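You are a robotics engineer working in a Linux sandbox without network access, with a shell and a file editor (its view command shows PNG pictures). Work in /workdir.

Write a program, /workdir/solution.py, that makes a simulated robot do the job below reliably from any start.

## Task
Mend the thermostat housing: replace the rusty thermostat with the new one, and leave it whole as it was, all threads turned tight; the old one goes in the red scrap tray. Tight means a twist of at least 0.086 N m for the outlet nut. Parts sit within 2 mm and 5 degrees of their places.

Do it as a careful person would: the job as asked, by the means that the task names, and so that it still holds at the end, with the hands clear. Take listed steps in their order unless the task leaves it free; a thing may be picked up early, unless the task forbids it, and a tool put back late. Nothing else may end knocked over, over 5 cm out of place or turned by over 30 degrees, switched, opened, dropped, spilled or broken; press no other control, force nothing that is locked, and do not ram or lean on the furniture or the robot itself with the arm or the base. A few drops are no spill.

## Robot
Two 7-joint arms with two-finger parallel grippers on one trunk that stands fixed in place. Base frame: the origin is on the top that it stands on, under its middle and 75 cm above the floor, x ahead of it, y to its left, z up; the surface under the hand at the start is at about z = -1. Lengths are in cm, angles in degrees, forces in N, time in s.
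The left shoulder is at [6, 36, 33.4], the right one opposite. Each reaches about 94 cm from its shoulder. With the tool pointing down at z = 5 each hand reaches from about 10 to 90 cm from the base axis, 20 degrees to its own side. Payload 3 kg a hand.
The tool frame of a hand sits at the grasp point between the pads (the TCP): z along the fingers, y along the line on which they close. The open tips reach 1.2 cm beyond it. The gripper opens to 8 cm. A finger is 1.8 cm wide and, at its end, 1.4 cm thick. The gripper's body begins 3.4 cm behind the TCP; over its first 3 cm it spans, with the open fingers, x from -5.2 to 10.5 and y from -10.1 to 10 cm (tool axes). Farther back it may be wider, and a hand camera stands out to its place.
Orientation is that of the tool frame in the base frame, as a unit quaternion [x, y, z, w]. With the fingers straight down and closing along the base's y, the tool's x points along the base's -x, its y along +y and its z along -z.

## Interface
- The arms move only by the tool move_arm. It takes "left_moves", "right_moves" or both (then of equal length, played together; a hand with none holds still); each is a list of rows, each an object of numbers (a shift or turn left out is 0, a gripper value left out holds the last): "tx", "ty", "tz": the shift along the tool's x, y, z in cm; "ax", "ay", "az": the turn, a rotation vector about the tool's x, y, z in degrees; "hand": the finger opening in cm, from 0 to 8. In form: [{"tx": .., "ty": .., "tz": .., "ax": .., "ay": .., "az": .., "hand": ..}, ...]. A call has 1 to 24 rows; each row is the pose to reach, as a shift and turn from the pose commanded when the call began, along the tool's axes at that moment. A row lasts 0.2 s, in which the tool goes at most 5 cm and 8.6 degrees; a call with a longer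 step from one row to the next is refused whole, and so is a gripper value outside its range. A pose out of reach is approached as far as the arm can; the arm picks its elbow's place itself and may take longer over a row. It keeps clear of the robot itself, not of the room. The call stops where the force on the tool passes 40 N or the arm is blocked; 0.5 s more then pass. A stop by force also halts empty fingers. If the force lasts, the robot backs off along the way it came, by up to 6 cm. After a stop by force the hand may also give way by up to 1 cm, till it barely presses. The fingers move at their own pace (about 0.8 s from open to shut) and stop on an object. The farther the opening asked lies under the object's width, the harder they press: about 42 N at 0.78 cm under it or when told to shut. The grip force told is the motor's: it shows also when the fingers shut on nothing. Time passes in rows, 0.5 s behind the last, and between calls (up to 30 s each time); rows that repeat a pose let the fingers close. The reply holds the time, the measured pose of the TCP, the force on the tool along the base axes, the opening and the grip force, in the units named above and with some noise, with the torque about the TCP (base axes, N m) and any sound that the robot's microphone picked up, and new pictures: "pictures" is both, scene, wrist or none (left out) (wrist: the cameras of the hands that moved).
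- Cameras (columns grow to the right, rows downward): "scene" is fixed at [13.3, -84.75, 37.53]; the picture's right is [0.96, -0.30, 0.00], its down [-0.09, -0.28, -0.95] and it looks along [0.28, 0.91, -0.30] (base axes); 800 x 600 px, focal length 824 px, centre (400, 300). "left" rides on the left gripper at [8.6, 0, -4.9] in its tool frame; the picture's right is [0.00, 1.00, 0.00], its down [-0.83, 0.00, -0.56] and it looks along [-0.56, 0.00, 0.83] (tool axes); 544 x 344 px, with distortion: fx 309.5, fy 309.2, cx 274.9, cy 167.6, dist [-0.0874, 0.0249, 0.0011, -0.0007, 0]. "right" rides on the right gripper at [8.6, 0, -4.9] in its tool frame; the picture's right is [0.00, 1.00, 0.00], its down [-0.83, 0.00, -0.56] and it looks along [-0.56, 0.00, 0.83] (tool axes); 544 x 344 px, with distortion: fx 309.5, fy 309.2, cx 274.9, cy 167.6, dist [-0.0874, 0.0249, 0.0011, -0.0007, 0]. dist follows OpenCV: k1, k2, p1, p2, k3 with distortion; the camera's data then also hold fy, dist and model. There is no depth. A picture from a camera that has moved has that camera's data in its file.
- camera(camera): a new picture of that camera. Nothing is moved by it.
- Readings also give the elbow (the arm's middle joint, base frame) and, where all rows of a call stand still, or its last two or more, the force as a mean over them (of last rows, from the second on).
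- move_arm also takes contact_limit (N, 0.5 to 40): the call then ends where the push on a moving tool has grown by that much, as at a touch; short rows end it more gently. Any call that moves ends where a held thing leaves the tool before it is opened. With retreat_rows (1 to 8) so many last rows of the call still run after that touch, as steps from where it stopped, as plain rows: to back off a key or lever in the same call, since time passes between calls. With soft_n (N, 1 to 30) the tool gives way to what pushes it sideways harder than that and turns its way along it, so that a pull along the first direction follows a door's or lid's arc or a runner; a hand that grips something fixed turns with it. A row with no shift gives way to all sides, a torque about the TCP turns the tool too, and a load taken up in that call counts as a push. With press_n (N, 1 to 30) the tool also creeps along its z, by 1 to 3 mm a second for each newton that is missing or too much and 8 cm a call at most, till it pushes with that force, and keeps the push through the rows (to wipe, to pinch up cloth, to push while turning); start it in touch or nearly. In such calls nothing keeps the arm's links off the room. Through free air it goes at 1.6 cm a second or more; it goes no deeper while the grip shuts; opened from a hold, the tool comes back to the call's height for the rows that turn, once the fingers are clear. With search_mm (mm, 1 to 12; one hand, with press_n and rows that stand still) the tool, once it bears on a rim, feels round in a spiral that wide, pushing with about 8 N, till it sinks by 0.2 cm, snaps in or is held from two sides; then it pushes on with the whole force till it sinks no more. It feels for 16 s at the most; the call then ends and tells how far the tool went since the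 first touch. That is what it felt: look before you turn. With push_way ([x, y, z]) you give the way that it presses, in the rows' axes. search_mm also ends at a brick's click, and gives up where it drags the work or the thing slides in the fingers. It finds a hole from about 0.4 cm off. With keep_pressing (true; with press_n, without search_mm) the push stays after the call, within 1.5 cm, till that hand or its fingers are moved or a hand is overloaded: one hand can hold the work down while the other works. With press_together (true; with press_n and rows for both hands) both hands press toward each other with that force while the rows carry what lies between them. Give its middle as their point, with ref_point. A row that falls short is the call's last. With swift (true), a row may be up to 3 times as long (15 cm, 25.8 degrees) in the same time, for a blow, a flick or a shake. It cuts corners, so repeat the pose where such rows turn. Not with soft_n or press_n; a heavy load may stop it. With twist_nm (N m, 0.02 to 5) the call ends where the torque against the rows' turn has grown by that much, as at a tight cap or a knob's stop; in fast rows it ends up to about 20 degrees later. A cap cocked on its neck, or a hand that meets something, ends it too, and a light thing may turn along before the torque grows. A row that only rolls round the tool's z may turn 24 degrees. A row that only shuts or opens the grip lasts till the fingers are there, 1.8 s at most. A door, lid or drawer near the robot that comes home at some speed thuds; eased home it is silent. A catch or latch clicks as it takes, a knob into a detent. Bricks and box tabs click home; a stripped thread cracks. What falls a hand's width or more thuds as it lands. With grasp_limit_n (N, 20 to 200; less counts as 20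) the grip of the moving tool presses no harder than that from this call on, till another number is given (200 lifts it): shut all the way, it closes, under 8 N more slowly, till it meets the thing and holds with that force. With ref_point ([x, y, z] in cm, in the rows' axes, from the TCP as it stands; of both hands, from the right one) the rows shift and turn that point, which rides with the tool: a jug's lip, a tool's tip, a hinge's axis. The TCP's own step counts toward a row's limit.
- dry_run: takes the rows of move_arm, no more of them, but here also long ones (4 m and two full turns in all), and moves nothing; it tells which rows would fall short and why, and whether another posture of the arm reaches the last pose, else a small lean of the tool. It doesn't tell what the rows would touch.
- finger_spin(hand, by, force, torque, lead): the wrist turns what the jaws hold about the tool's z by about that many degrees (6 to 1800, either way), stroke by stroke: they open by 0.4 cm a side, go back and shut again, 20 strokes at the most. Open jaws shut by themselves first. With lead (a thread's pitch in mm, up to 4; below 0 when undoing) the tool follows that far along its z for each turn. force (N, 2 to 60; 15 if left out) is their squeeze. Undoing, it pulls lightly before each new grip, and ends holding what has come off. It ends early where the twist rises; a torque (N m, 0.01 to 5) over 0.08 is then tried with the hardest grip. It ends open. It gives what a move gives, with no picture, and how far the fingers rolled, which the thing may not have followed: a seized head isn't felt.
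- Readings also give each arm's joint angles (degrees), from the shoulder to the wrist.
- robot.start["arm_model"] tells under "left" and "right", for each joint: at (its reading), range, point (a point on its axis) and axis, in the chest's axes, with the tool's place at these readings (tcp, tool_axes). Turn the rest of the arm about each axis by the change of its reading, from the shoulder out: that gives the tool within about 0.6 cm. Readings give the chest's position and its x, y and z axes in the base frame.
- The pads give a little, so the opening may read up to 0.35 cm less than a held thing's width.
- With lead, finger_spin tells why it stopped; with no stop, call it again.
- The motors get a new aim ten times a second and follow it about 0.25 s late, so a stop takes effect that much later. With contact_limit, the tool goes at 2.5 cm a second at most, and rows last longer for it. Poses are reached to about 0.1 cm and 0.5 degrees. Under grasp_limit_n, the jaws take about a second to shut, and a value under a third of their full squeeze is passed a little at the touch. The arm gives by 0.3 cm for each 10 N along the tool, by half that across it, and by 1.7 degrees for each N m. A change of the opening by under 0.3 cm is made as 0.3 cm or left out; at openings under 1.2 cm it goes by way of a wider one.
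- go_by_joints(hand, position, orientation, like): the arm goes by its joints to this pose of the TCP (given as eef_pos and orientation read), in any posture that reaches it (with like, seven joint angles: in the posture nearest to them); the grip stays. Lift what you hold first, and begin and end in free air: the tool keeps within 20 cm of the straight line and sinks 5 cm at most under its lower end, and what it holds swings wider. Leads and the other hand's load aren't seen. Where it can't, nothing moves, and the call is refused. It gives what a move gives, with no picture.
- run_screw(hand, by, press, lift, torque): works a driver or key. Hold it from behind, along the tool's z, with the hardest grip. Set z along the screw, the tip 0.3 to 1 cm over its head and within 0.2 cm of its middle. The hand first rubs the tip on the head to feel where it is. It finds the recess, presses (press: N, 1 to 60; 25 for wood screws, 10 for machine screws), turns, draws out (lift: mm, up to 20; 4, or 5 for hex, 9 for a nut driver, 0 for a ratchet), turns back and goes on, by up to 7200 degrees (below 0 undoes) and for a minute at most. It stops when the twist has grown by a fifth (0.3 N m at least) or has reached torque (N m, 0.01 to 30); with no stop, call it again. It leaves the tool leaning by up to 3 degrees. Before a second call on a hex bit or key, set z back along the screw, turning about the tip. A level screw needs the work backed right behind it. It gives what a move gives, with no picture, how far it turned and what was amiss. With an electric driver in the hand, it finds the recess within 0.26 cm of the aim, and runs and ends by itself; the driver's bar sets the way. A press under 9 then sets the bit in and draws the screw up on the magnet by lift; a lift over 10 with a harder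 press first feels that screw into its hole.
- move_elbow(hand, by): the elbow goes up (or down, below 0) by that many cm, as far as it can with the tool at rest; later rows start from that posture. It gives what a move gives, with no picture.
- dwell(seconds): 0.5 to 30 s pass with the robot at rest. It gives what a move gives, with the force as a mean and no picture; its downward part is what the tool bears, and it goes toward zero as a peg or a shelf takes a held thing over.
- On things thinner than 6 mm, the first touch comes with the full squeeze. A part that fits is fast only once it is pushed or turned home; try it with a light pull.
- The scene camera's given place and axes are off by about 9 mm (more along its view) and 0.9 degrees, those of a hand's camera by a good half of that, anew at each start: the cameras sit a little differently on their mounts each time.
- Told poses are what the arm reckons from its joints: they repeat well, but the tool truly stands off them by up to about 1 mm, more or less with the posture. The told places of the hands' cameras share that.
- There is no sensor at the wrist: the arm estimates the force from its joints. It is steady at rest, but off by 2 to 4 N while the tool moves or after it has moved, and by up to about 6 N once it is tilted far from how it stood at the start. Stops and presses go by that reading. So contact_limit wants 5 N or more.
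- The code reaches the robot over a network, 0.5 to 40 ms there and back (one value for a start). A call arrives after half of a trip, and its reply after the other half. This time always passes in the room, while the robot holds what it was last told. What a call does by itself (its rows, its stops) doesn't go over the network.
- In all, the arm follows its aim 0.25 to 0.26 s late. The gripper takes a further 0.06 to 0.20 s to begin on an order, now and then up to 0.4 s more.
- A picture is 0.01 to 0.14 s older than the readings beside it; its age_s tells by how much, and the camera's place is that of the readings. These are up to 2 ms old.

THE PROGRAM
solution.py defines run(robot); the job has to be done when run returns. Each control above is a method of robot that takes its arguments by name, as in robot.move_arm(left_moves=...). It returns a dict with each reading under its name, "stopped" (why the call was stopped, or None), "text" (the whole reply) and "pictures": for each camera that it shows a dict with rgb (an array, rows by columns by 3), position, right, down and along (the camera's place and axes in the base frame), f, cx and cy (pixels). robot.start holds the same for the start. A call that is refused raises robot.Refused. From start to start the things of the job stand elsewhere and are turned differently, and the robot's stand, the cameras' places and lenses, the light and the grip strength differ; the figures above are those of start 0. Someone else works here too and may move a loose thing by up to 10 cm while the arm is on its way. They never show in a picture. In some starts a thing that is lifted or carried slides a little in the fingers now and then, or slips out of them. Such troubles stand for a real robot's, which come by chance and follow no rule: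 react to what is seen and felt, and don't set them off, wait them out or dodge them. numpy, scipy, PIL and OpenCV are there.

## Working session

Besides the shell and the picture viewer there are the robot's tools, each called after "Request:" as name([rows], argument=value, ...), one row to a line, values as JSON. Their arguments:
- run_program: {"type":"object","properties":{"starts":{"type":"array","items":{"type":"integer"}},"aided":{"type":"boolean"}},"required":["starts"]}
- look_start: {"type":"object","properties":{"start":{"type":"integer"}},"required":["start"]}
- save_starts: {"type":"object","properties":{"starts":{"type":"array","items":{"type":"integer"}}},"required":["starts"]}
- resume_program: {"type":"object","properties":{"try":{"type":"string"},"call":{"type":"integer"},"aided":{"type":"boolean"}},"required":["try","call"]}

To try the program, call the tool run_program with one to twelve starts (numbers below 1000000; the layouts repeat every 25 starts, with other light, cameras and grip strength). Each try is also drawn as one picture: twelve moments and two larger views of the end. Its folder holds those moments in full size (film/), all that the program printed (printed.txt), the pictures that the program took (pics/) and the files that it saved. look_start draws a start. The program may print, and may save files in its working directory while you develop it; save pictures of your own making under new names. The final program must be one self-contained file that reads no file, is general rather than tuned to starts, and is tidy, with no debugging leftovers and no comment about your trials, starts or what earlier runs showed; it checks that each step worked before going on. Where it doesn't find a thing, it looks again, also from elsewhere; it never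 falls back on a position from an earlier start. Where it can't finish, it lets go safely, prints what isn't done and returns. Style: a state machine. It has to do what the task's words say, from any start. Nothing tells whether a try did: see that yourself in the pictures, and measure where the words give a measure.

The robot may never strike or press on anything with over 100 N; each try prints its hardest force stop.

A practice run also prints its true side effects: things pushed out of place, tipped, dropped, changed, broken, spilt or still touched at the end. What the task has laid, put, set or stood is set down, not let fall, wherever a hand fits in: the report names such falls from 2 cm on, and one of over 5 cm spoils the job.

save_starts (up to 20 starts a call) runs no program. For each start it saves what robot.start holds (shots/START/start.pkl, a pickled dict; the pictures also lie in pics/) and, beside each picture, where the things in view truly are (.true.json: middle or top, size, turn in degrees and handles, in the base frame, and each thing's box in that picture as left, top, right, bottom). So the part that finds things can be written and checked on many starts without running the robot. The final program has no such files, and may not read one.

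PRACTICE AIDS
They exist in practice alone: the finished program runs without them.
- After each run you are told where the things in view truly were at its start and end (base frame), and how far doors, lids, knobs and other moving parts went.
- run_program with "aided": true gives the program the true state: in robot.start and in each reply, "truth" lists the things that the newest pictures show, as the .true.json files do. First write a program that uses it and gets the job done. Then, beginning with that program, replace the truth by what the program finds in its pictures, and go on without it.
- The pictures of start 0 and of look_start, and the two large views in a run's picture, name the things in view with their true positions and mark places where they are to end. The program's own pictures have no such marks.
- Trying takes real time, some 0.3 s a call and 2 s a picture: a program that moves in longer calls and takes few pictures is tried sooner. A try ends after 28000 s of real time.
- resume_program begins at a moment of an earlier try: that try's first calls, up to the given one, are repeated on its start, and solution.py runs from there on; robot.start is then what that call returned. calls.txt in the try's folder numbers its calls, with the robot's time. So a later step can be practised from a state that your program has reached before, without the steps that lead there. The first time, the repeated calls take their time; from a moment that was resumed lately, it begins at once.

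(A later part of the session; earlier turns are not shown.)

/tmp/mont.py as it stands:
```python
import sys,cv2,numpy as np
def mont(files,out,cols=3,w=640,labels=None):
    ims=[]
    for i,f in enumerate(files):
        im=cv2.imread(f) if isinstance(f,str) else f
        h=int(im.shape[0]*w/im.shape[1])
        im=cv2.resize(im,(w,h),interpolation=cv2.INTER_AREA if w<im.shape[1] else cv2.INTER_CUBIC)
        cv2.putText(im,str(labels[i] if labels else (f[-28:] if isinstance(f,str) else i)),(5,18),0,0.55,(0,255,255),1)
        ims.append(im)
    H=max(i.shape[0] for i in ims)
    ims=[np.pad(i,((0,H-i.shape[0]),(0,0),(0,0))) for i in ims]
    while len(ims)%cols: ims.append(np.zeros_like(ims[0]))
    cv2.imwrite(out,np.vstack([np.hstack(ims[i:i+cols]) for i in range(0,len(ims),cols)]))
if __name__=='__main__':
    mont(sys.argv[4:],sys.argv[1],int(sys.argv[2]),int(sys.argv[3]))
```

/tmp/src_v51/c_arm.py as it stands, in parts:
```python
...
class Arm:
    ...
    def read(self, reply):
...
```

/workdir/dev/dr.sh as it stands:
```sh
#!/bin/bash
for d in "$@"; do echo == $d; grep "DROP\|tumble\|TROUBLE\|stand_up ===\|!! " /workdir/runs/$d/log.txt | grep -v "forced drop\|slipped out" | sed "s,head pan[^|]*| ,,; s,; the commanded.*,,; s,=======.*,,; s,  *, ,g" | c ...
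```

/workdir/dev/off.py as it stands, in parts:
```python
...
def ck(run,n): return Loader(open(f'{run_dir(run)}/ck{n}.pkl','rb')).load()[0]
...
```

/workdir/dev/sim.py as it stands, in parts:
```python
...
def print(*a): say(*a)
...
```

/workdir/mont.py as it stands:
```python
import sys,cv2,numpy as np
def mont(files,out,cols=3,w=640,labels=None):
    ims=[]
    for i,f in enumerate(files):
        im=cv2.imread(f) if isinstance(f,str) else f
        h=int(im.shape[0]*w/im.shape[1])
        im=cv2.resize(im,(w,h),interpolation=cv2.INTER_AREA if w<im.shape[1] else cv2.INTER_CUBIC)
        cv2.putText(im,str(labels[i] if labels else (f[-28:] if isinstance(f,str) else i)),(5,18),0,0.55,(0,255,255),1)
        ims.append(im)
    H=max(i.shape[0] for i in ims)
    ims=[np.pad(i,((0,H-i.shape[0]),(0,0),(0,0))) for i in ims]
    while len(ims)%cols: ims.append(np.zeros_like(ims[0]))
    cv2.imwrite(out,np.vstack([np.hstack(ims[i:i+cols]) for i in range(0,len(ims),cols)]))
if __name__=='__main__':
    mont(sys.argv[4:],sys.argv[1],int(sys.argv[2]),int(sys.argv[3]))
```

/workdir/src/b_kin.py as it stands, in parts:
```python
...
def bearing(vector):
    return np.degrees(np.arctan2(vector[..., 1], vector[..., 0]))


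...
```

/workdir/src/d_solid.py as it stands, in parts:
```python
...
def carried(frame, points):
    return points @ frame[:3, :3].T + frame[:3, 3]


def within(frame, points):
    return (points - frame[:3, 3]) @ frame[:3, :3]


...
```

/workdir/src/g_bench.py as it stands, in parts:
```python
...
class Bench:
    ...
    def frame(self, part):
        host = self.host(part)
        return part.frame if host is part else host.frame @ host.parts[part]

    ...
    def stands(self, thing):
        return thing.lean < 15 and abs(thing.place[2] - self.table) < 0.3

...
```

```bash
cd /workdir && for s in 1 21 22 38 47 57 58 60 72; do echo "== $s"; grep -B3 -A18 "LANDS" /tmp/sim/same1_$s.txt | grep -v "^RECOVER\|SEARCH" | head -20 | cut -c1-140; done; echo; cat /tmp/sim/same1_*.txt | grep LANDS | awk '{print $2}' | sort | uniq -c
```

```text
== 1
  go left [ 21. -11.   6. -21.   0.] c=2 top=24 l2 r1 l2 r3 l2 r1 l2 l1 r227
  grasp rusty thermostat
  go left [  42.  -35.    4. -180.   -0.] c=7 top=14 l6 l19
LANDS rusty thermostat [ 25.76 -19.29   3.79] 143 gaps [('hou', 0.8), ('new', 3.4), ('nut', 2.1)]
SCRAP_OLD: the left arm stopped: left the tool
  go left [ 23. -13.  22. -50.   0.] c=1 top=22 l0
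  go left [  33.  -13.   22. -130.    0.] c=1 top=22 l1
  go left [  34.  -23.   22. -210.    0.] c=1 top=22 l1
  go left [ 28. -20.  10. -50.   0.] c=2 top=22 l2
  go left [  27.  -20.   10. -130.    0.] c=1 top=11 l1
  go left [  27.  -19.   10. -210.    0.] c=1 top=11 l1
STAND_UP
  oor reach l8 l10 r123
STAND_UP: no hand gets there
MAKE_WAY
  oor reach l2 r2 l228 r1 l123 l123 r228
MAKE_WAY: no hand gets there
== 21
  go left [ 19. -12.   8.  -5.   0.] c=3 top=38 l2 r4 l8 l3 r229 l8
  grasp nut
  go left [   9.  -15.    1. -120.   -0.] c=29 top=13 l29 l49
LANDS nut [ 15.72 -12.62   0.3 ] 180 gaps [('hou', 0.4)]
UNDO_NUT: the left arm stopped: left the tool
  go left [ 16.  -5.  21. -80.   0.] c=1 top=21 l1
  go left [  22.   -6.   21. -130.    0.] c=1 top=21 l1
  go left [  24.  -14.   21. -195.    0.] c=1 top=21 l1
  go left [ 15. -12.  11. -35.   0.] c=4 top=24 l3 l2 r4
  go left [  16.  -12.   11. -130.    0.] c=3 top=13 l1 l1 r2
  go left [  17.  -13.   11. -210.    0.] c=3 top=13 l1 l2 r2
STAND_UP
  oor reach l102 l108 r124
STAND_UP: no hand gets there
REMOVE_OUTLET
  go left [  24.  -12.    9. -205.    0.] c=0 top=17 l17 r3 l0 l1 r123
  grasp outlet
== 22
  go right [26. 10.  9. 68.  0.] c=1 top=38 l1 r13 r15 r1 l10 r16
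  grasp outlet
  go right [16. -0.  4. 40.  0.] c=17 top=13 r17 r29
LANDS outlet [14.69  0.82  3.28] 114 gaps [('scr', 4.2), ('hou', 2.8)]
REMOVE_OUTLET: the right arm stopped: left the tool
  go right [10. -4. 21. 35.  0.] c=8 top=21 r8 r8 l4
  take_up right
  go right [ 28.  -8.  21. 145.   0.] c=1 top=38 r10 r1 l2 r9
  go right [ 28.   7.  21. 210.   0.] c=1 top=21 r1
  go right [12.  1. 14. 50.  0.] c=5 top=21 r4 r4 l5
  go right [ 14.   1.  14. 130.   0.] c=5 top=24 r4
  go right [ 18.   5.  14. 210.   0.] c=1 top=14 r1
STAND_UP
  oor reach r17 r16 l15
STAND_UP: no hand gets there
MAKE_WAY
  take_up left
== 38
  go left [  24.  -10.   10. -182.    0.] c=1 top=14 l1 r1 l1
  grasp outlet
  go left [43. 23.  5.  0. -0.] c=8 top=14 l6 l18
LANDS outlet [36.79  7.34  3.84] 114 gaps [('lea', 2.0), ('nut', 0.2), ('nut', 1.5), ('nut', 3.1)]
REMOVE_OUTLET: the left arm stopped: left the tool
  take_up left
  go left [ 34.  16.  22. -80.   0.] c=2 top=38 l226 l1 r1 l227
  go left [  40.   15.   22. -130.    0.] c=2 top=22 l1
  go left [  42.    7.   22. -195.    0.] c=1 top=22 l1
  go left [ 37.   8.  15. -50.   0.] c=3 top=24 l1
  go left [  42.   11.   15. -130.    0.] c=1 top=15 l1
  go left [  40.    7.   15. -180.    0.] c=5 top=24 l5 l2 r1
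STAND_UP
  oor reach l3 l2 r2
STAND_UP: no hand gets there
MAKE_WAY
  oor reach l2 r1 l114 l119 r129
== 47
  go left [  52.   44.    5. -220.    0.] c=5 top=24 l2 r2 l1 r1 l5 l2 r102
  grasp outlet
  go left [ 24.  -3.  10. -29.   0.] c=17 top=14 l17 l15
LANDS outlet [37.61 25.32  3.68] 114 gaps [('lea', 0.9)]
FIT_OUTLET: the left arm stopped: left the tool
  go left [ 39.  31.  22. -80.   0.] c=2 top=22 l1
  go left [  49.   35.   22. -130.    0.] c=2 top=22 l2
  take_up left
  go left [  47.   24.   22. -180.    0.] c=7 top=38 l4 l3 r1 l2
  take_up left
  go left [ 37.  25.  15. -80.   0.] c=9 top=38 l4 l1 r2 l7
  go left [  38.   25.   15. -130.    0.] c=9 top=15 l8 l1 r2
  go left [  38.   23.   15. -225.    0.] c=7 top=24 l4 l2 r1
STAND_UP
  oor reach l12 l9 r2
STAND_UP: no hand gets there
MAKE_WAY
== 57
  go right [28.  9. 10.  1.  0.] c=1 top=13 l1 r2 r1
  grasp outlet
  go right [ 49. -25.   4.  -0.   0.] c=6 top=14 r6 r19
LANDS outlet [34.25  0.9   3.51] 114 gaps [('lea', 1.3), ('hou', 0.3), ('nut', 0.7)]
REMOVE_OUTLET: the right arm stopped: left the tool
  go right [28. -5. 22. 50.  0.] c=1 top=22 r0
  go right [ 38.  -5.  22. 130.   0.] c=1 top=22 r1
  go right [ 40.   4.  22. 210.   0.] c=1 top=22 r1
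  go right [33. -2. 15. 50.  0.] c=2 top=22 r2
  go right [ 35.  -2.  15. 130.   0.] c=1 top=15 r1
  go right [ 36.   0.  15. 210.   0.] c=1 top=15 r1
STAND_UP
  oor reach r8 r7 l6
STAND_UP: no hand gets there
MAKE_WAY
  take_up left
  go left [  28.    9.    5. -119.    0.] c=27 top=38 l2 r2 l2 r18 r121 r121 l27 r2
== 58
  go left [ 20. -15.   8. -14.   0.] c=3 top=13 l2 r12 l3
  grasp nut
  go left [  28.    3.    1. -240.    0.] c=19 top=13 l19 l32
LANDS nut [21.34 -9.05 -0.35] 0 gaps [('hou', 0.2)]
UNDO_NUT: the left arm stopped: left the tool
  go left [ 18.  -3.  22. -50.   0.] c=1 top=22 l0
  go left [  28.   -3.   22. -130.    0.] c=1 top=22 l1
  go left [  29.  -12.   22. -210.    0.] c=1 top=22 l1
  go left [ 21.  -8.  11. -50.   0.] c=2 top=22 l2 l1 r3
  go left [  24.   -5.   11. -130.    0.] c=1 top=13 l1
  go left [  22.  -10.   11. -210.    0.] c=2 top=13 l1 l2 r2
UNDO_NUT
  go left [ 26. -21.   8. -74.   0.] c=3 top=13 l2 r12 l3 l2 r229
  grasp nut
  go left [30.  3.  1.  0. -0.] c=17 top=13 l17 l27
REMOVE_OUTLET
  go left [ 25. -16.  10.   6.   0.] c=1 top=13 l2 r2 l1
  grasp outlet
== 60
  go right [ 30.  -3.   6. 214.   0.] c=0 top=13 r0
  grasp rusty thermostat
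  go right [19. 12.  4. 92.  0.] c=6 top=13 r5 r18
LANDS rusty thermostat [27.65  5.14  0.8 ] 65 gaps [('scr', 0.1), ('hou', 1.7)]
SCRAP_OLD: the right arm stopped: left the tool
  go right [  20.   -2.   21. -310.    0.] c=1 top=21 r1
  go right [  30.   -2.   21. -230.    0.] c=1 top=21 r1
  go right [  32.    8.   21. -150.    0.] c=1 top=21 r1
  go right [  28.    8.   11. -310.    0.] c=2 top=21 r2
  go right [  28.    8.   11. -230.    0.] c=1 top=11 r1
  go right [  28.    7.   11. -150.    0.] c=1 top=11 r1
STAND_UP
  oor reach r13 r14 l18
STAND_UP: no hand gets there
MAKE_WAY
  go right [  30.   -3.    5. -226.    0.] c=1 top=15 l5 r2 l228 r4 r1
  grasp housing
== 72
  go left [ 39. -32.   4.  40.   0.] c=5 top=24 l2 r2 l1 r2 l5 l3 r11
  grasp outlet
  go left [ 25.  -6.   9. -75.   0.] c=7 top=13 l7 l15
LANDS outlet [ 11.3  -15.14   3.26] 114 gaps [('hou', 3.3)]
FIT_OUTLET: the left arm stopped: left the tool
  go left [ 21.  -2.  21. -50.   0.] c=0 top=21 l0
  go left [  31.   -2.   21. -130.    0.] c=1 top=21 l1
  go left [  32.  -11.   21. -210.    0.] c=1 top=21 l1
  go left [  9. -13.  14. -20.   0.] c=10 top=24 l10 l9 r8
  take_up left
  go left [  16.  -10.   14. -145.    0.] c=3 top=38 l9 l1 r2 l10
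  go left [  17.  -14.   14. -180.    0.] c=2 top=14 l2
STAND_UP
  oor reach l6 l4 r21
STAND_UP: no hand gets there
MAKE_WAY
  take_up right

     14 housing
      6 new
     46 nut
     28 outlet
     12 rusty
```

```bash
cd /workdir && for d in runs/0[1-4]*; do [ -f $d/log.txt ] && grep -q "held thing left" $d/log.txt && { echo "== $d"; grep -n "held thing left\|grasp \|tumble" $d/log.txt | grep -B1 -A1 "held thing left" | sed "s,head pan[^|]*| ,,; s,; the commanded.*,,; s,  *, ,g" | cut -c1-150; }; done
```

```text
== runs/034_start206
158: 360 690 grasp outlet 3.26 29.0 [0.01 0. 4.74] F [-0.1 -0.1 0.7]
160: 364 692 !! move_arm stopped in row 4 (right hand): the held thing left the tool
161: 364 692 TROUBLE in approach the right arm stopped: stopped in row 4 (right hand): the held thing left the tool
162:FIT_OUTLET: the right arm stopped: stopped in row 4 (right hand): the held thing left the tool
175: 382 708 grasp outlet 3.2 28.9 [0.04 0. 4.82] F [ 0.3 -0.2 1.6]
== runs/034_start211
32: 79 182 grasp nut 1.22 42.9 [ 0.1 -0. 1.53] F [0.2 0.3 2.3]
34: 84 190 !! move_arm heard: thud | stopped in row 16 (left hand): the held thing left the tool
35: 84 190 TROUBLE in approach the left arm stopped: stopped in row 16 (left hand): the held thing left the tool
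36:UNDO_NUT: the left arm stopped: stopped in row 16 (left hand): the held thing left the tool
57: 134 328 grasp nut 1.22 43.4 [0.01 0. 1.51] F [ 1.6 -0.6 2. ]
--
98: 224 522 grasp outlet 3.19 43.0 [0.03 0. 4.85] F [0. 0.3 1.7]
99: 225 524 !! move_arm stopped in row 7 (left hand): the held thing left the tool
100: 225 524 TROUBLE in remove_outlet the left arm stopped: stopped in row 7 (left hand): the held thing left the tool
101:REMOVE_OUTLET: the left arm stopped: stopped in row 7 (left hand): the held thing left the tool
== runs/037_start209
54: 140 339 grasp nut 1.26 26.5 [0.03 0. 1.52] F [-1.5 -0.6 1. ]
56: 145 344 !! move_arm heard: thud | stopped in row 7 (left hand): the held thing left the tool
57: 145 344 TROUBLE in approach the left arm stopped: stopped in row 7 (left hand): the held thing left the tool
58:UNDO_NUT: the left arm stopped: stopped in row 7 (left hand): the held thing left the tool
72: 179 378 tumble nut 0.96 at [25.83 1.95 0.67] [25.45 1.85 0.25] lean 31.69 way 116.81 err [-0.08 0.01 0.52] 6.2 tilt 180
== runs/038_start215
24: 49 80 grasp housing 3.2 26.3 [ 2.52 -0. 9.9 ] F [-2.6 0.9 1.5]
26: 54 84 !! move_arm stopped in row 6 (left hand): the held thing left the tool
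45: 87 124 grasp housing 3.24 26.2 [-0.01 0. 10.01] F [-2.3 -0.5 1.5]
== runs/038_start303
418: 914 1412 grasp nut 1.41 42.3 [0.03 0. 1.52] F [-0.2 0.5 2.1]
420: 918 1414 !! move_arm stopped in row 4 (right hand): the held thing left the tool
421: 918 1414 TROUBLE in approach the right arm stopped: stopped in row 4 (right hand): the held thing left the tool
422:FIT_NUT: the right arm stopped: stopped in row 4 (right hand): the held thing left the tool
437: 956 1456 tumble nut 0.97 at [30.21 -7.42 -1.02] [30.09 -7.31 -0.97] lean 1.0 way 108.76 err [-0.01 -0.01 -0.02] -29.2 tilt 0
== runs/039_start404
44: 105 214 grasp nut 1.36 28.2 [ 0.06 -0. 1.53] F [ 0.6 -0.1 -0.2]
48: 112 222 !! move_arm stopped in row 13 (left hand): the held thing left the tool
49: 112 222 TROUBLE in undo_nut the left arm stopped: stopped in row 13 (left hand): the held thing left the tool
50:UNDO_NUT: the left arm stopped: stopped in row 13 (left hand): the held thing left the tool
64: 146 256 tumble nut 0.99 at [24.93 -0.93 -0.36] [24.72 -1.02 -0.29] lean 0.98 way -145.91 
--
192: 421 792 grasp outlet 3.2 28.2 [0.01 0. 4.76] F [ 0.5 -0.8 0.1]
194: 425 794 !! move_arm stopped in row 5 (left hand): the held thing left the tool
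195: 425 794 TROUBLE in approach the left arm stopped: stopped in row 5 (left hand): the held thing left the tool
196:FIT_OUTLET: the left arm stopped: stopped in row 5 (left hand): the held thing left the tool
215: 458 832 grasp outlet 3.28 28.0 [-0.06 0. 4.81] F [ 0.5 -0.3 1.1]
== runs/042_start411
178: 390 771 grasp outlet 3.25 23.7 [0.05 0. 4.78] F [-0.1 -0.9 0.7]
180: 394 774 !! move_arm stopped in row 5 (left hand): the held thing left the tool
181: 394 774 TROUBLE in approach the left arm stopped: stopped in row 5 (left hand): the held thing left the tool
182:FIT_OUTLET: the left arm stopped: stopped in row 5 (left hand): the held thing left the tool
199: 430 813 grasp outlet 3.22 24.0 [-0.01 -0. 4.77] F [ 0.2 -0.6 1.4]
== runs/042_start414
23: 45 68 grasp housing 3.25 24.4 [ 0. -0. 9.99] F [ 1.2 0. -0.4]
25: 49 71 !! move_arm stopped in row 3 (left hand): the held thing left the tool
26: 49 71 TROUBLE in approach the left arm stopped: stopped in row 3 (left hand): the held thing left the tool
27:UNDO_NUT: the left arm stopped: stopped in row 3 (left hand): the held thing left the tool
44: 84 117 grasp housing 3.25 23.9 [-0.07 0. 10.02] F [0.6 0. 1.3]
== runs/042_start420
89: 222 519 grasp outlet 3.21 22.7 [-0.08 -0. 4.77] F [2.1 0.1 1.4]
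91: 227 527 !! move_arm stopped in row 17 (left hand): the held thing left the tool
92: 227 527 TROUBLE in approach the left arm stopped: stopped in row 17 (left hand): the held thing left the tool
93:REMOVE_OUTLET: the left arm stopped: stopped in row 17 (left hand): the held thing left the tool
120: 294 608 grasp rusty thermostat 1.99 23.0 [-0.2 -0. 4.33] F [-0.4 -0.1 -2.7]
== runs/042_start424
32: 81 181 grasp nut 1.24 42.9 [ 0.04 -0. 1.56] F [-0.2 0.5 1.2]
36: 88 189 !! move_arm heard: thud | stopped in row 4 (left hand): the held thing left the tool
37: 88 189 TROUBLE in undo_nut the left arm stopped: stopped in row 4 (left hand): the held thing left the tool
38:UNDO_NUT: the left arm stopped: stopped in row 4 (left hand): the held thing left the tool
53: 126 232 tumble nut 1.0 at [ 23.8 -20.2 -0.61] [ 23.84 -20.11 -0.3 ] lean 0.71 way -157.71 
```

```bash
cd /workdir && export OMP_NUM_THREADS=1 OPENBLAS_NUM_THREADS=1 && dev/dr.sh 051_start504 | head -24; grep -h "tumble nut" runs/03[4-9]*/log.txt runs/04*/log.txt runs/051*/log.txt | wc -l; for d in runs/0[2-5]*; do [ -f $d/log.txt ] && grep -H "DROP nut\|tumble nut" $d/log.txt | sed 's,runs/,,; s,/log.txt,,; s,  *, ,g' | cut -c1-150; done; cat > /tmp/a.py <<'E'
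exec(open('dev/off.py').read())
import os
for run in ('051_start500','051_start504'):
    for n in sorted(int(f[2:-4]) for f in os.listdir('runs/'+run) if f.startswith('ck')):
        J=ck(run,n); b=J.bench
        f=[t for t in b.things if t.name=='nut' and not b.stands(t)]
        if f:
            print(run,n,within(J.housing.frame,carried(f[0].frame,np.array([0,0,.5]))),f[0].lean,bearing(f[0].frame[:,2])-J.housing.yaw,J.housing.place,J.housing.yaw); break
E
python /tmp/a.py
```

```text
== 051_start504
 108 216 DROP nut [ 29.9 -12.83 13.45 -101.61 0.03] from housing 4.5
 109 217 !! move_arm heard: thud
 146 257 tumble nut 0.85 at [ 30.17 -12.87 1.01] [ 29.88 -12.9 0.71] lean 0.18 way -128.31 err [-0.03 -0. -0.04] -24.9 tilt 0
 146 257 stand_up 
 146 257 TROUBLE in approach no hand gets there l148 l148 r147
 165 291 !! move_arm stopped in row 5 (left hand): the held thing left the tool
 165 291 TROUBLE in approach the left arm stopped: stopped in row 5 (left hand): the held thing left the tool
 184 310 stand_up 
 184 310 TROUBLE in approach no hand gets there l155 l154 r154
 202 345 DROP housing [ 15.9 -14.54 13.07 -170.02 -14.98] from housing
 224 366 stand_up 
 244 393 TROUBLE in stand_up the nut is not to be seen
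 276 427 tumble nut 0.96 at [ 18.88 -11.45 1.01] [ 18.5 -11.54 0.76] lean 0.58 way -93.76 err [0. 0.05 0.01] 28.1 tilt 0
 276 427 stand_up 
 276 427 TROUBLE in approach no hand gets there l147 l148 r148
 303 472 stand_up 
 326 505 TROUBLE in stand_up the nut is not to be seen
 358 540 tumble nut 0.06 at [ 35.99 -22.54 9.86] [ 35.72 -22.78 9.87] lean 98.01 way 22.86 err [2.92 6.33 2.3 ] 22.5 tilt 0
 373 558 tumble nut 0.0 at [ 31.99 -24.06 4.9 ] [ 31.99 -24.06 4.53] lean 0.0 way 0.0 err [-4.21 -1.76 3.78] -28.0 tilt 0
 388 574 tumble nut 0.89 at [ 38.48 -20.05 6.81] [ 36.25 -22.3 0.79] lean 0.44 way 172.87 err [0.05 0. 0.04] 25.6 tilt 0
 388 574 stand_up 
 388 574 TROUBLE in approach no hand gets there l149 l147 r147
 417 620 stand_up 
102
037_start204: 228 523 DROP nut [ 30.96 -28.93 11.89 -240. -0.15] from housing [np.float64(14.8)]
037_start204: 270 570 tumble nut 1.0 at [ 31.03 -28.96 -0.41] [ 31.01 -29.03 -0.39] lean 0.93 way 164.32 err [-0. -0.03 -0.04] -19.5 tilt 0
037_start205: 170 375 DROP nut [ 34.09 22.16 5.69 240. 0. ] from housing [np.float64(14.6)]
037_start205: 207 410 tumble nut 0.98 at [32.91 20.44 -1.12] [33.02 20.37 -0.81] lean 3.47 way 131.28 err [ 0. -0. -0.06] -28.1 tilt 0
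037_start205: 261 559 DROP nut [21.98 -0.03 11.5 60. 0.01] from housing [np.float64(13.0)]
037_start205: 298 591 tumble nut 1.0 at [22.92 2.07 -0.84] [22.74 2.02 -0.81] lean 4.2 way 120.57 err [ 0.02 -0.05 -0.07] -17.1 tilt 0
037_start209: 179 378 tumble nut 0.96 at [25.83 1.95 0.67] [25.45 1.85 0.25] lean 31.69 way 116.81 err [-0.08 0.01 0.52] 6.2 tilt 180
037_start209: 235 445 tumble nut 0.89 at [29.07 -0.93 0.39] [29.01 -1.35 0.27] lean 41.26 way 120.55 err [-0.07 0.06 0.48] 22.7 tilt 180
037_start215: 112 231 DROP nut [ 29.56 -7.31 13.44 -154.85 -0.04] from housing [np.float64(7.2)]
037_start215: 150 268 tumble nut 0.92 at [34.64 3.58 0.46] [34.21 3.97 0.66] lean 106.27 way -33.13 err [-0.05 0.08 0.11] 16.0 tilt 96
037_start215: 208 344 tumble nut 0.94 at [30.96 10.07 0.74] [31.59 9.93 0.34] lean 83.74 way 177.42 err [-0.05 0.06 -0. ] -12.4 tilt 96
037_start215: 229 379 DROP nut [32.23 14. 1.85 0. 45. ] from housing [np.float64(27.3)]
037_start215: 271 427 tumble nut 0.99 at [32.47 14. -0.37] [32.62 14.01 -0.35] lean 2.5 way -103.5 err [-0.09 -0.01 -0.1 ] 19.8 tilt 0
037_start215: 323 572 DROP nut [ 26. 0. 24. -43.03 -0.01] from housing [np.float64(12.1)]
037_start215: 363 613 tumble nut 0.9 at [33.17 -8.06 0.46] [33. -8.53 0.51] lean 98.65 way 79.46 err [0. 0.1 0.03] 10.9 tilt 100
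038_start205: 230 542 DROP nut [ 25.03 -8.05 5.64 120. 0.24] from housing 21.2
038_start205: 270 584 tumble nut 0.99 at [24.98 -8.25 -0.81] [24.92 -8.05 -0.73] lean 1.53 way 85.8 err [ 0.02 -0.04 0.02] -28.2 tilt 0
038_start209: 84 184 DROP nut [ 29.12 -7.66 13.31 -129.06 -0.03] from housing 7.4
038_start209: 121 221 tumble nut 0.92 at [29.23 -7.49 0.68] [29.19 -7.65 0.68] lean 0.51 way 160.08 err [-0.02 -0.05 0.03] -26.8 tilt 0
038_start210: 172 394 DROP nut [ 20.8 11.86 12.99 201.76 0. ] from housing 8.0
038_start210: 210 435 tumble nut 0.98 at [12.92 10.47 -1.35] [12.99 10.48 -0.72] lean 0.19 way -172.68 err [ 0.09 -0.02 0.03] -27.3 tilt 0
038_start210: 262 577 DROP nut [ 32.95 -8.07 8.64 240. -0.04] from housing 20.6
038_start210: 300 617 tumble nut 0.92 at [32.24 -8.12 0.03] [32.86 -7.94 0.13] lean 93.4 way -166.43 err [ 0.13 -0.07 0.1 ] -29.1 tilt 93
038_start210: 361 706 tumble nut 0.95 at [31.07 -9.21 -1.07] [31.03 -9.06 -0.71] lean 0.77 way 105.37 err [ 0.03 -0.06 0.04] 29.2 tilt 0
038_start211: 111 224 DROP nut [ 25.04 -2.07 10.36 -60. -0.02] from housing 13.0
038_start211: 148 260 tumble nut 1.0 at [25.02 -1.98 -0.98] [25.01 -2.02 -0.89] lean 0.24 way -160.86 err [ 0. -0.02 0.06] -22.0 tilt 0
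038_start211: 202 406 DROP nut [30.06 3. 11.85 0. 0.23] from housing 19.0
038_start211: 240 444 tumble nut 1.0 at [30.28 2.84 -0.98] [30. 2.88 -0.89] lean 0.72 way -130.07 err [-0. -0.03 0.06] 29.7 tilt 0
038_start211: 293 594 DROP nut [ 19. -1.01 4.03 -60. 0.16] from housing 14.8
038_start211: 331 631 tumble nut 0.97 at [18.73 -0.96 -1.26] [18.9 -0.97 -0.9 ] lean 0.34 way -66.73 err [0.01 0.03 0.05] -28.7 tilt 0
038_start215: 151 278 DROP nut [36.39 7.1 13.37 33.08 -0. ] from housing 24.9
038_start215: 190 321 tumble nut 0.99 at [36.48 7.14 -0.38] [36.26 7.08 -0.34] lean 0.68 way -148.6 err [-0.04 0.08 -0.09] -26.8 tilt 0
038_start215: 243 470 DROP nut [31.04 3. 7.56 -0. 0.12] from housing 18.6
038_start215: 281 508 tumble nut 0.99 at [31.1 3.04 -0.93] [31.06 3.09 -0.31] lean 1.08 way -132.25 err [-0.05 0.08 -0.06] 29.7 tilt 0
038_start215: 335 653 DROP nut [ 25.96 -22.47 13.37 -146.59 0.04] from housing 9.2
038_start215: 373 692 tumble nut 0.99 at [ 26.31 -22.34 0.17] [ 25.97 -22.42 -0.28] lean 0.55 way -174.17 err [ 0.06 -0.02 -0.03] 26.6 tilt 0
038_start300: 127 245 DROP nut [ 31.69 -11.22 13.3 -133. 0. ] from housing 6.9
038_start300: 164 286 tumble nut 0.94 at [34.88 -9.37 0.39] [35.53 -9.18 0.48] lean 99.05 way -164.77 err [ 0. 0.08 -0.1 ] 7.9 tilt 100
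038_start301: 142 496 DROP nut [ 22.14 -7.78 13.39 -61.66 0.02] from housing 4.0
038_start301: 179 531 tumble nut 0.81 at [ 29.41 -11.31 0.44] [ 29.29 -11.52 0.89] lean 179.63 way -133.4 err [-0.02 0.08 0.04] -29.1 tilt 180
038_start301: 237 621 tumble nut 0.97 at [25.79 1.51 0.44] [26.1 2.12 0.5 ] lean 98.6 way -119.03 err [-0.06 0.05 -0.08] -29.3 tilt 102
038_start301: 293 702 tumble nut 0.84 at [25.24 1.24 0.44] [25.47 1.71 0.52] lean 95.56 way -128.09 err [-0.06 0.08 -0.03] -26.0 tilt 93
038_start301: 354 788 tumble nut 0.92 at [25.51 1.24 0.44] [25.74 1.73 0.56] lean 96.16 way -120.67 err [-0.04 0.05 -0. ] -25.5 tilt 93
038_start301: 410 869 tumble nut 0.91 at [25.51 1.24 0.44] [25.85 1.82 0.58] lean 96.49 way -118.63 err [-0.01 0.04 0.02] -24.1 tilt 93
038_start301: 466 949 tumble nut 0.9 at [25.51 1.24 0.71] [25.72 1.71 0.59] lean 96.02 way -120.07 err [-0.05 0.04 0.03] -25.4 tilt 93
038_start301: 524 1031 tumble nut 0.9 at [25.51 1.24 0.44] [25.76 1.65 0.51] lean 95.42 way -119.41 err [-0.01 -0.02 -0.04] -25.9 tilt 93
038_start301: 583 1110 tumble nut 0.89 at [25.51 1.24 0.44] [25.79 1.7 0.57] lean 96.28 way -122.07 err [0. 0.04 0.01] -26.8 tilt 93
038_start301: 640 1189 tumble nut 0.89 at [25.51 1.24 0.44] [25.81 1.82 0.52] lean 96.27 way -119.82 err [-0.06 0.04 -0.04] -24.6 tilt 93
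038_start302: 85 301 DROP nut [ 30.94 1. 8.31 -180. -0.11] from housing 16.5
038_start302: 123 343 tumble nut 0.99 at [31.41 1.13 -0.1 ] [31.1 1.05 -0.06] lean 0.11 way 57.95 err [ 0. -0.05 -0.01] 7.0 tilt 0
038_start302: 176 611 DROP nut [ 39.01 3.98 10.29 -60. 0.16] from housing 24.2
038_start302: 219 660 tumble nut 0.98 at [39.09 3.74 -0.38] [39.04 3.87 -0.04] lean 0.52 way -159.35 err [ 0.04 -0.03 0.01] 28.7 tilt 0
038_start302: 269 894 DROP nut [ 18.94 -15.83 13.75 -106.92 0. ] from housing 4.7
038_start302: 308 938 tumble nut 0.0 at [38.14 -8.26 1.01] [38.13 -8.29 0.65] lean 0.0 way -109.71 err [ 7.03 -9.39 0.7 ] -0.0 tilt 0
038_start302: 327 960 tumble nut 0.0 at [ 20.11 -11.31 5.18] [ 20.11 -11.31 4.8 ] lean 0.0 way 0.0 err [1.21 4.49 3.85] -14.0 tilt 0
038_start302: 342 980 tumble nut 0.0 at [ 17.4 -14.9 -1.76] [ 17.4 -14.9 -2.14] lean 0.0 way 0.0 err [-1.5 0.9 -3.09] -14.0 tilt 0
038_start302: 358 1000 tumble nut 0.0 at [23.48 -9.09 2.67] [22.88 -8.57 2.37] lean 0.18 way 78.14 err [3.98 7.24 1.42] -10.7 tilt 0
038_start302: 392 1040 tumble nut 0.0 at [23.41 -9.06 2.94] [22.84 -8.55 2.43] lean 1.08 way 177.72 err [3.93 7.25 1.48] 7.8 tilt 0
038_start302: 407 1058 tumble nut 0.0 at [ 20.11 -11.31 5.18] [ 20.11 -11.31 4.8 ] lean 0.0 way 0.0 err [1.21 4.49 3.85] -14.0 tilt 0
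038_start302: 422 1074 tumble nut 1.0 at [ 18.98 -16.25 1.56] [ 18.97 -15.79 0.99] lean 0.32 way -119.61 err [0.07 0.01 0.04] 30.0 tilt 0
038_start303: 170 388 DROP nut [ 29.95 -0.91 7.46 120. -0.13] from housing 15.3
038_start303: 207 425 tumble nut 0.98 at [30.09 -0.92 -1.3 ] [30.06 -1. -1.02] lean 0.39 way 127.69 err [-0.04 0.01 -0.07] -29.8 tilt 0
038_start303: 956 1456 tumble nut 0.97 at [30.21 -7.42 -1.02] [30.09 -7.31 -0.97] lean 1.0 way 108.76 err [-0.01 -0.01 -0.02] -29.2 tilt 0
038_start303:1149 1724 DROP nut [36.1 -4.47 12.78 14.23 0.01] from housing 21.0
038_start303:1187 1762 tumble nut 1.0 at [35.66 -4.67 -1.57] [35.68 -4.75 -1.01] lean 0.86 way 101.24 err [-0.02 -0.04 -0.06] 29.1 tilt 0
038_start306: 207 429 DROP nut [23.91 0.85 8.95 60. 0.11] from housing 12.9
038_start306: 244 464 tumble nut 0.97 at [23.98 1.04 -0.76] [24. 1.01 -0.45] lean 0.4 way 136.16 err [-0. 0.01 -0. ] 28.3 tilt 0
038_start308: 166 285 DROP nut [ 28.42 -9.64 13.55 -207.95 0. ] from housing 6.5
038_start308: 203 324 tumble nut 0.89 at [ 28.51 -10.13 1.44] [28.43 -9.73 0.93] lean 0.74 way -95.88 err [ 0.03 -0.03 0.08] -29.2 tilt 0
038_start319: 111 231 DROP nut [ 34.01 19.02 3.58 240. -0.05] from housing 13.8
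038_start319: 149 271 tumble nut 0.98 at [34.31 19.34 -1.01] [34.18 19.62 -0.9 ] lean 0.69 way 81.09 err [-0.02 0.02 0.05] 28.7 tilt 0
038_start319: 199 414 DROP nut [26.91 6.34 12.8 69.57 -0.08] from housing 6.3
038_start319: 236 449 tumble nut 0.94 at [28.74 -4.12 -0.18] [28.84 -4.64 -0.12] lean 96.01 way 100.94 err [0.03 0.1 0.02] -10.8 tilt 96
038_start319: 294 533 tumble nut 0.94 at [27.24 -4.1 -0.18] [27.48 -4.7 -0.15] lean 97.33 way 116.93 err [ 0.03 0.09 -0.02] -6.8 tilt 98
038_start319: 350 619 tumble nut 1.0 at [28.34 -4.21 -1.29] [28.38 -4.27 -0.96] lean 0.06 way 55.97 err [-0.02 0.03 -0.01] -28.8 tilt 0
038_start319: 401 763 DROP nut [23.51 3.48 12.78 98.25 0.01] from housing 7.5
038_start319: 438 800 tumble nut 0.91 at [33.82 0.08 -0.18] [34.17 0.64 -0.14] lean 97.37 way -129.05 err [ 0.03 0.01 -0.02] 8.2 tilt 96
038_start319: 498 890 tumble nut 0.97 at [ 25.34 -11.21 -1.01] [ 25.35 -11.01 -0.98] lean 1.46 way 108.79 err [ 0.05 0. -0.03] 24.4 tilt 0
038_start319: 703 1150 DROP nut [ 26.86 13.43 9.1 216.82 -0.16] from housing 5.0
038_start319: 740 1189 tumble nut 0.99 at [26.85 13.42 7.01] [26.82 13.4 7.03] lean 1.07 way 41.52 err [ 0.03 0.01 -0.02] 30.0 tilt 0
038_start319: 756 1207 DROP nut [ 29.3 7.76 12.77 145.37 0.38] from housing 7.6
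038_start319: 793 1246 tumble nut 0.87 at [38.18 12.98 -0.18] [38.39 13.52 -0.11] lean 98.86 way -112.01 err [-0.01 0.02 0.01] -7.8 tilt 100
038_start319: 850 1326 tumble nut 0.99 at [35.07 21.51 -0.18] [35.28 22.1 -0.06] lean 95.72 way -99.36 err [0.09 0.06 0.08] -15.9 tilt 93
038_start319: 905 1403 tumble nut 0.95 at [31.62 20.79 -1.01] [31.49 21.04 -0.97] lean 0.68 way 99.77 err [-0.01 0.05 -0.02] -25.0 tilt 0
039_start404: 146 256 tumble nut 0.99 at [24.93 -0.93 -0.36] [24.72 -1.02 -0.29] lean 0.98 way -145.91 
042_start424: 126 232 tumble nut 1.0 at [ 23.8 -20.2 -0.61] [ 23.84 -20.11 -0.3 ] lean 0.71 way -157.71 
051_start500: 182 382 DROP nut [ 28.59 -11.81 13.02 -27.73 0. ] from housing 4.9
051_start500: 219 419 tumble nut 0.95 at [ 27.84 -11.73 -0.48] [ 28.67 -11.78 0.44] lean 0.59 way -126.32 err [0.17 0.02 0.09] -22.5 tilt 0
051_start501: 203 493 DROP nut [ 33. -17.01 11.12 -240. -0.16] from housing 13.6
051_start501: 241 532 tumble nut 0.99 at [ 33.86 -16.62 -0.17] [ 33.95 -16.68 -0.1 ] lean 0.47 way -109.4 err [0.05 0.01 0.05] 28.8 tilt 0
051_start503: 169 375 DROP nut [24.28 7.32 13.57 77.5 0.1 ] from housing 6.0
051_start503: 206 411 tumble nut 0.88 at [24.32 7.05 0.1 ] [24.31 7.14 -0.09] lean 0.11 way -73.62 err [ 0.01 -0.06 -0.04] -25.7 tilt 0
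051_start503:1102 1754 DROP nut [24.15 6.91 6.13 54.54 0. ] from housing 18.1
051_start503:1139 1792 tumble nut 0.99 at [24.26 6.87 -0.45] [24.15 6.85 -0.05] lean 0.43 way -142.51 err [ 0.05 -0.05 0. ] 29.5 tilt 0
051_start503:1212 1918 DROP nut [36.11 4.98 12.12 0.57 0. ] from housing 21.3
051_start503:1250 1960 tumble nut 0.98 at [36.23 5.06 -0.18] [36.23 5.22 -0.09] lean 0.51 way 168.8 err [ 0.12 -0.08 -0.04] 30.0 tilt 0
051_start504: 108 216 DROP nut [ 29.9 -12.83 13.45 -101.61 0.03] from housing 4.5
051_start504: 146 257 tumble nut 0.85 at [ 30.17 -12.87 1.01] [ 29.88 -12.9 0.71] lean 0.18 way -128.31 err [-0.03 -0. -0.04] -24.9 tilt 0
051_start504: 276 427 tumble nut 0.96 at [ 18.88 -11.45 1.01] [ 18.5 -11.54 0.76] lean 0.58 way -93.76 err [0. 0.05 0.01] 28.1 tilt 0
051_start504: 358 540 tumble nut 0.06 at [ 35.99 -22.54 9.86] [ 35.72 -22.78 9.87] lean 98.01 way 22.86 err [2.92 6.33 2.3 ] 22.5 tilt 0
051_start504: 373 558 tumble nut 0.0 at [ 31.99 -24.06 4.9 ] [ 31.99 -24.06 4.53] lean 0.0 way 0.0 err [-4.21 -1.76 3.78] -28.0 tilt 0
051_start504: 388 574 tumble nut 0.89 at [ 38.48 -20.05 6.81] [ 36.25 -22.3 0.79] lean 0.44 way 172.87 err [0.05 0. 0.04] 25.6 tilt 0
051_start504: 476 708 tumble nut 0.0 at [27.19 -9.78 -0.38] [27.19 -9.78 -0.75] lean 0.0 way 0.0 err [-0.91 0.42 -1.5 ] 22.0 tilt 0
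051_start504: 491 724 tumble nut 0.0 at [23.97 -8.08 4.9 ] [23.97 -8.08 4.53] lean 0.0 way 0.0 err [-4.13 2.12 3.78] 22.0 tilt 0
051_start504: 506 741 tumble nut 0.07 at [ 35.21 -15.31 11.52] [ 35.55 -15.1 11.34] lean 97.83 way -124.45 err [ 7.14 -5.35 9.96] 0.8 tilt 0
051_start504: 521 758 tumble nut 0.9 at [ 30.51 -10.89 5.43] [ 28.06 -10.18 0.74] lean 0.46 way 166.0 err [-0.04 0.02 -0.01] -26.8 tilt 0
051_start504: 604 879 tumble nut 0.0 at [ 47.99 -34. 4.9 ] [ 47.99 -34. 4.53] lean 0.0 way 0.0 err [-1.11 4.5 3.78] 12.0 tilt 0
051_start504: 636 931 tumble nut 0.0 at [ 47.99 -34. 4.9 ] [ 47.99 -34. 4.53] lean 0.0 way 0.0 err [-1.11 4.5 3.78] 12.0 tilt 0
051_start504: 669 978 tumble nut 0.0 at [ 47.99 -34. 4.9 ] [ 47.99 -34. 4.53] lean 0.0 way 0.0 err [-1.11 4.5 3.78] 12.0 tilt 0
051_start504: 705 1031 tumble nut 0.0 at [ 48.87 -33.27 1.56] [ 48.87 -33.27 1.18] lean 0.0 way 0.0 err [-0.23 5.23 0.43] 12.0 tilt 0
051_start504: 719 1056 tumble nut 0.0 at [ 47.99 -34. 4.9 ] [ 47.99 -34. 4.53] lean 0.0 way 0.0 err [-1.11 4.5 3.78] 12.0 tilt 0
051_start504: 729 1066 tumble nut 0.0 at [ 49.98 -33.27 2.39] [ 49.98 -33.27 2.01] lean 0.0 way 0.0 err [0.88 5.23 1.26] 12.0 tilt 0
051_start504: 770 1120 tumble nut 0.0 at [ 47.99 -34. 4.9 ] [ 47.99 -34. 4.53] lean 0.0 way 0.0 err [-1.11 4.5 3.78] 12.0 tilt 0
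051_start504: 805 1168 tumble nut 0.0 at [38.36 15.15 3.22] [38.37 15.15 2.84] lean 0.0 way 58.09 err [-11.83 44.65 -4.11] -4.0 tilt 0
051_start504: 819 1194 tumble nut 0.0 at [ 47.99 -34. 4.9 ] [ 47.99 -34. 4.53] lean 0.0 way 0.0 err [-1.11 4.5 3.78] 12.0 tilt 0
051_start504: 837 1218 tumble nut 0.0 at [36.15 16.53 12.62] [36.15 16.54 12.24] lean 0.0 way 109.0 err [-14.05 46.04 5.29] -4.0 tilt 0
051_start504: 860 1256 tumble nut 0.0 at [36.43 15.15 -0.1 ] [36.43 15.15 -0.48] lean 0.0 way -124.08 err [-13.77 44.65 -7.43] -4.0 tilt 0
051_start504: 884 1302 tumble nut 0.0 at [ 47.99 -34. 4.9 ] [ 47.99 -34. 4.53] lean 0.0 way 0.0 err [-1.11 4.5 3.78] 12.0 tilt 0
051_start504: 914 1340 tumble nut 0.0 at [ 47.99 -34. 4.9 ] [ 47.99 -34. 4.53] lean 0.0 way 0.0 err [-1.11 4.5 3.78] 12.0 tilt 0
051_start504: 946 1392 tumble nut 0.0 at [ 47.99 -34. 4.9 ] [ 47.99 -34. 4.53] lean 0.0 way 0.0 err [-1.11 4.5 3.78] 12.0 tilt 0
051_start504: 979 1440 tumble nut 0.0 at [ 47.99 -34. 4.9 ] [ 47.99 -34. 4.53] lean 0.0 way 0.0 err [-1.11 4.5 3.78] 12.0 tilt 0
051_start504:1013 1488 tumble nut 0.0 at [ 51.92 -34.66 2.11] [ 51.92 -34.66 1.74] lean 0.0 way 0.0 err [2.82 3.84 0.99] 12.0 tilt 0
051_start504:1028 1511 tumble nut 0.0 at [ 47.99 -34. 4.9 ] [ 47.99 -34. 4.53] lean 0.0 way 0.0 err [-1.11 4.5 3.78] 12.0 tilt 0
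051_start504:1038 1522 tumble nut 0.0 at [ 49.98 -33.27 2.67] [ 49.98 -33.27 2.29] lean 0.0 way 0.0 err [0.88 5.23 1.54] 12.0 tilt 0
051_start504:1053 1540 tumble nut 1.0 at [ 50.53 -29.96 7.64] [ 50.13 -29.52 6.89] lean 0.23 way -125.13 err [-0.07 -0.02 -0.06] -25.7 tilt 0
051_start504:1189 1740 tumble nut 0.91 at [ 27.52 -13.13 1.84] [ 27.73 -12.8 1.63] lean 99.1 way -114.33 err [0. 0.01 0.05] 28.1 tilt 102
051_start504:1273 1877 tumble nut 0.0 at [ 50.77 -34.86 4.9 ] [ 50.77 -34.86 4.53] lean 0.0 way 0.0 err [ 4.27 -2.56 -2.42] -28.0 tilt 0
051_start504:1307 1940 tumble nut 0.0 at [ 50.77 -34.86 4.9 ] [ 50.77 -34.86 4.53] lean 0.0 way 0.0 err [ 4.27 -2.56 -2.42] -28.0 tilt 0
051_start504:1359 2028 tumble nut 0.94 at [ 45.85 -40.88 1.28] [ 46.12 -40.28 1.48] lean 97.86 way -141.49 err [-0.11 -0.02 -0.1 ] 29.1 tilt 102
051_start513: 649 1118 DROP nut [ 27.99 -23.09 10.23 -119.7 0. ] from housing 19.2
051_start513: 693 1187 tumble nut 0.98 at [ 28.08 -23.05 -0.63] [ 27.99 -23.1 -0.54] lean 0.54 way -99.9 err [-0.01 -0. 0.01] -29.4 tilt 0
051_start513: 939 1495 DROP nut [ 34.98 -20.06 9.68 1. 0. ] from housing 18.4
051_start513: 985 1573 tumble nut 0.97 at [ 35.13 -19.94 -0.63] [ 34.99 -20.03 -0.51] lean 0.95 way -79.09 err [-0.01 -0.04 0.04] 26.2 tilt 0
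051_start515: 130 254 DROP nut [ 38.07 9.88 13.16 -60. -0.26] from housing 25.9
051_start515: 170 302 tumble nut 0.98 at [37.85 10.09 -0.46] [37.97 10.11 -0.15] lean 0.92 way -104.17 err [-0.03 -0. -0.1 ] 29.7 tilt 0
051_start515: 221 450 DROP nut [29.45 -0.75 13.62 -2.02 0.08] from housing 12.3
051_start515: 259 491 tumble nut 0.98 at [29.6 -0.94 -0.46] [29.5 -0.75 -0.11] lean 0.44 way 175.45 err [-0.01 -0.05 -0.06] -29.3 tilt 0
051_start519: 111 224 DROP nut [ 34.05 23. 5.1 180. 0.11] from housing 16.4
051_start519: 148 264 tumble nut 0.96 at [34.11 22.73 -0.81] [33.95 22.7 -0.17] lean 0.83 way 53.52 err [-0.05 0.01 -0.02] 29.8 tilt 0
051_start523: 176 384 DROP nut [ 23.97 -0.95 5.25 120. 0.2 ] from housing 16.0
051_start523: 213 422 tumble nut 1.0 at [24.05 -0.98 -0.74] [24.22 -1.05 -0.65] lean 0.43 way 155.52 err [0.01 0.06 0. ] -20.3 tilt 0
051_start523: 260 563 DROP nut [27.3 19.38 9.82 68.49 0. ] from housing 4.9
051_start523: 297 600 tumble nut 0.94 at [27.19 19.71 7.28] [27.37 19.5 7.37] lean 1.46 way 146.54 err [0.06 0. 0.02] -26.1 tilt 0
051_start523: 318 623 DROP nut [ 27.03 3.98 8.69 120. -0.69] from housing 11.3
051_start523: 355 661 tumble nut 0.95 at [26.76 4.3 -0.74] [26.81 4.22 -0.55] lean 0.29 way -125.85 err [0.01 0.02 0.1 ] -28.6 tilt 0
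051_start523: 676 1196 DROP nut [ 19.96 2.07 5.79 120. -14.72] from housing 14.0
051_start523: 714 1236 tumble nut 0.98 at [20.08 1.91 -0.47] [20.11 2.07 -0.64] lean 0.33 way 70.47 err [ 0.01 -0.03 0.01] -26.2 tilt 0
051_start500 219 [ 4.48 -2.18  1.61] 0.5859036119349239 -131.56245514709025 [ 24.01 -10.02  -0.67] 5.243383532157389
051_start504 146 [ 3.99 -1.97  1.5 ] 0.17660421901174386 -184.4158940614009 [ 26.01 -15.12  -0.3 ] 56.10762824759598
```

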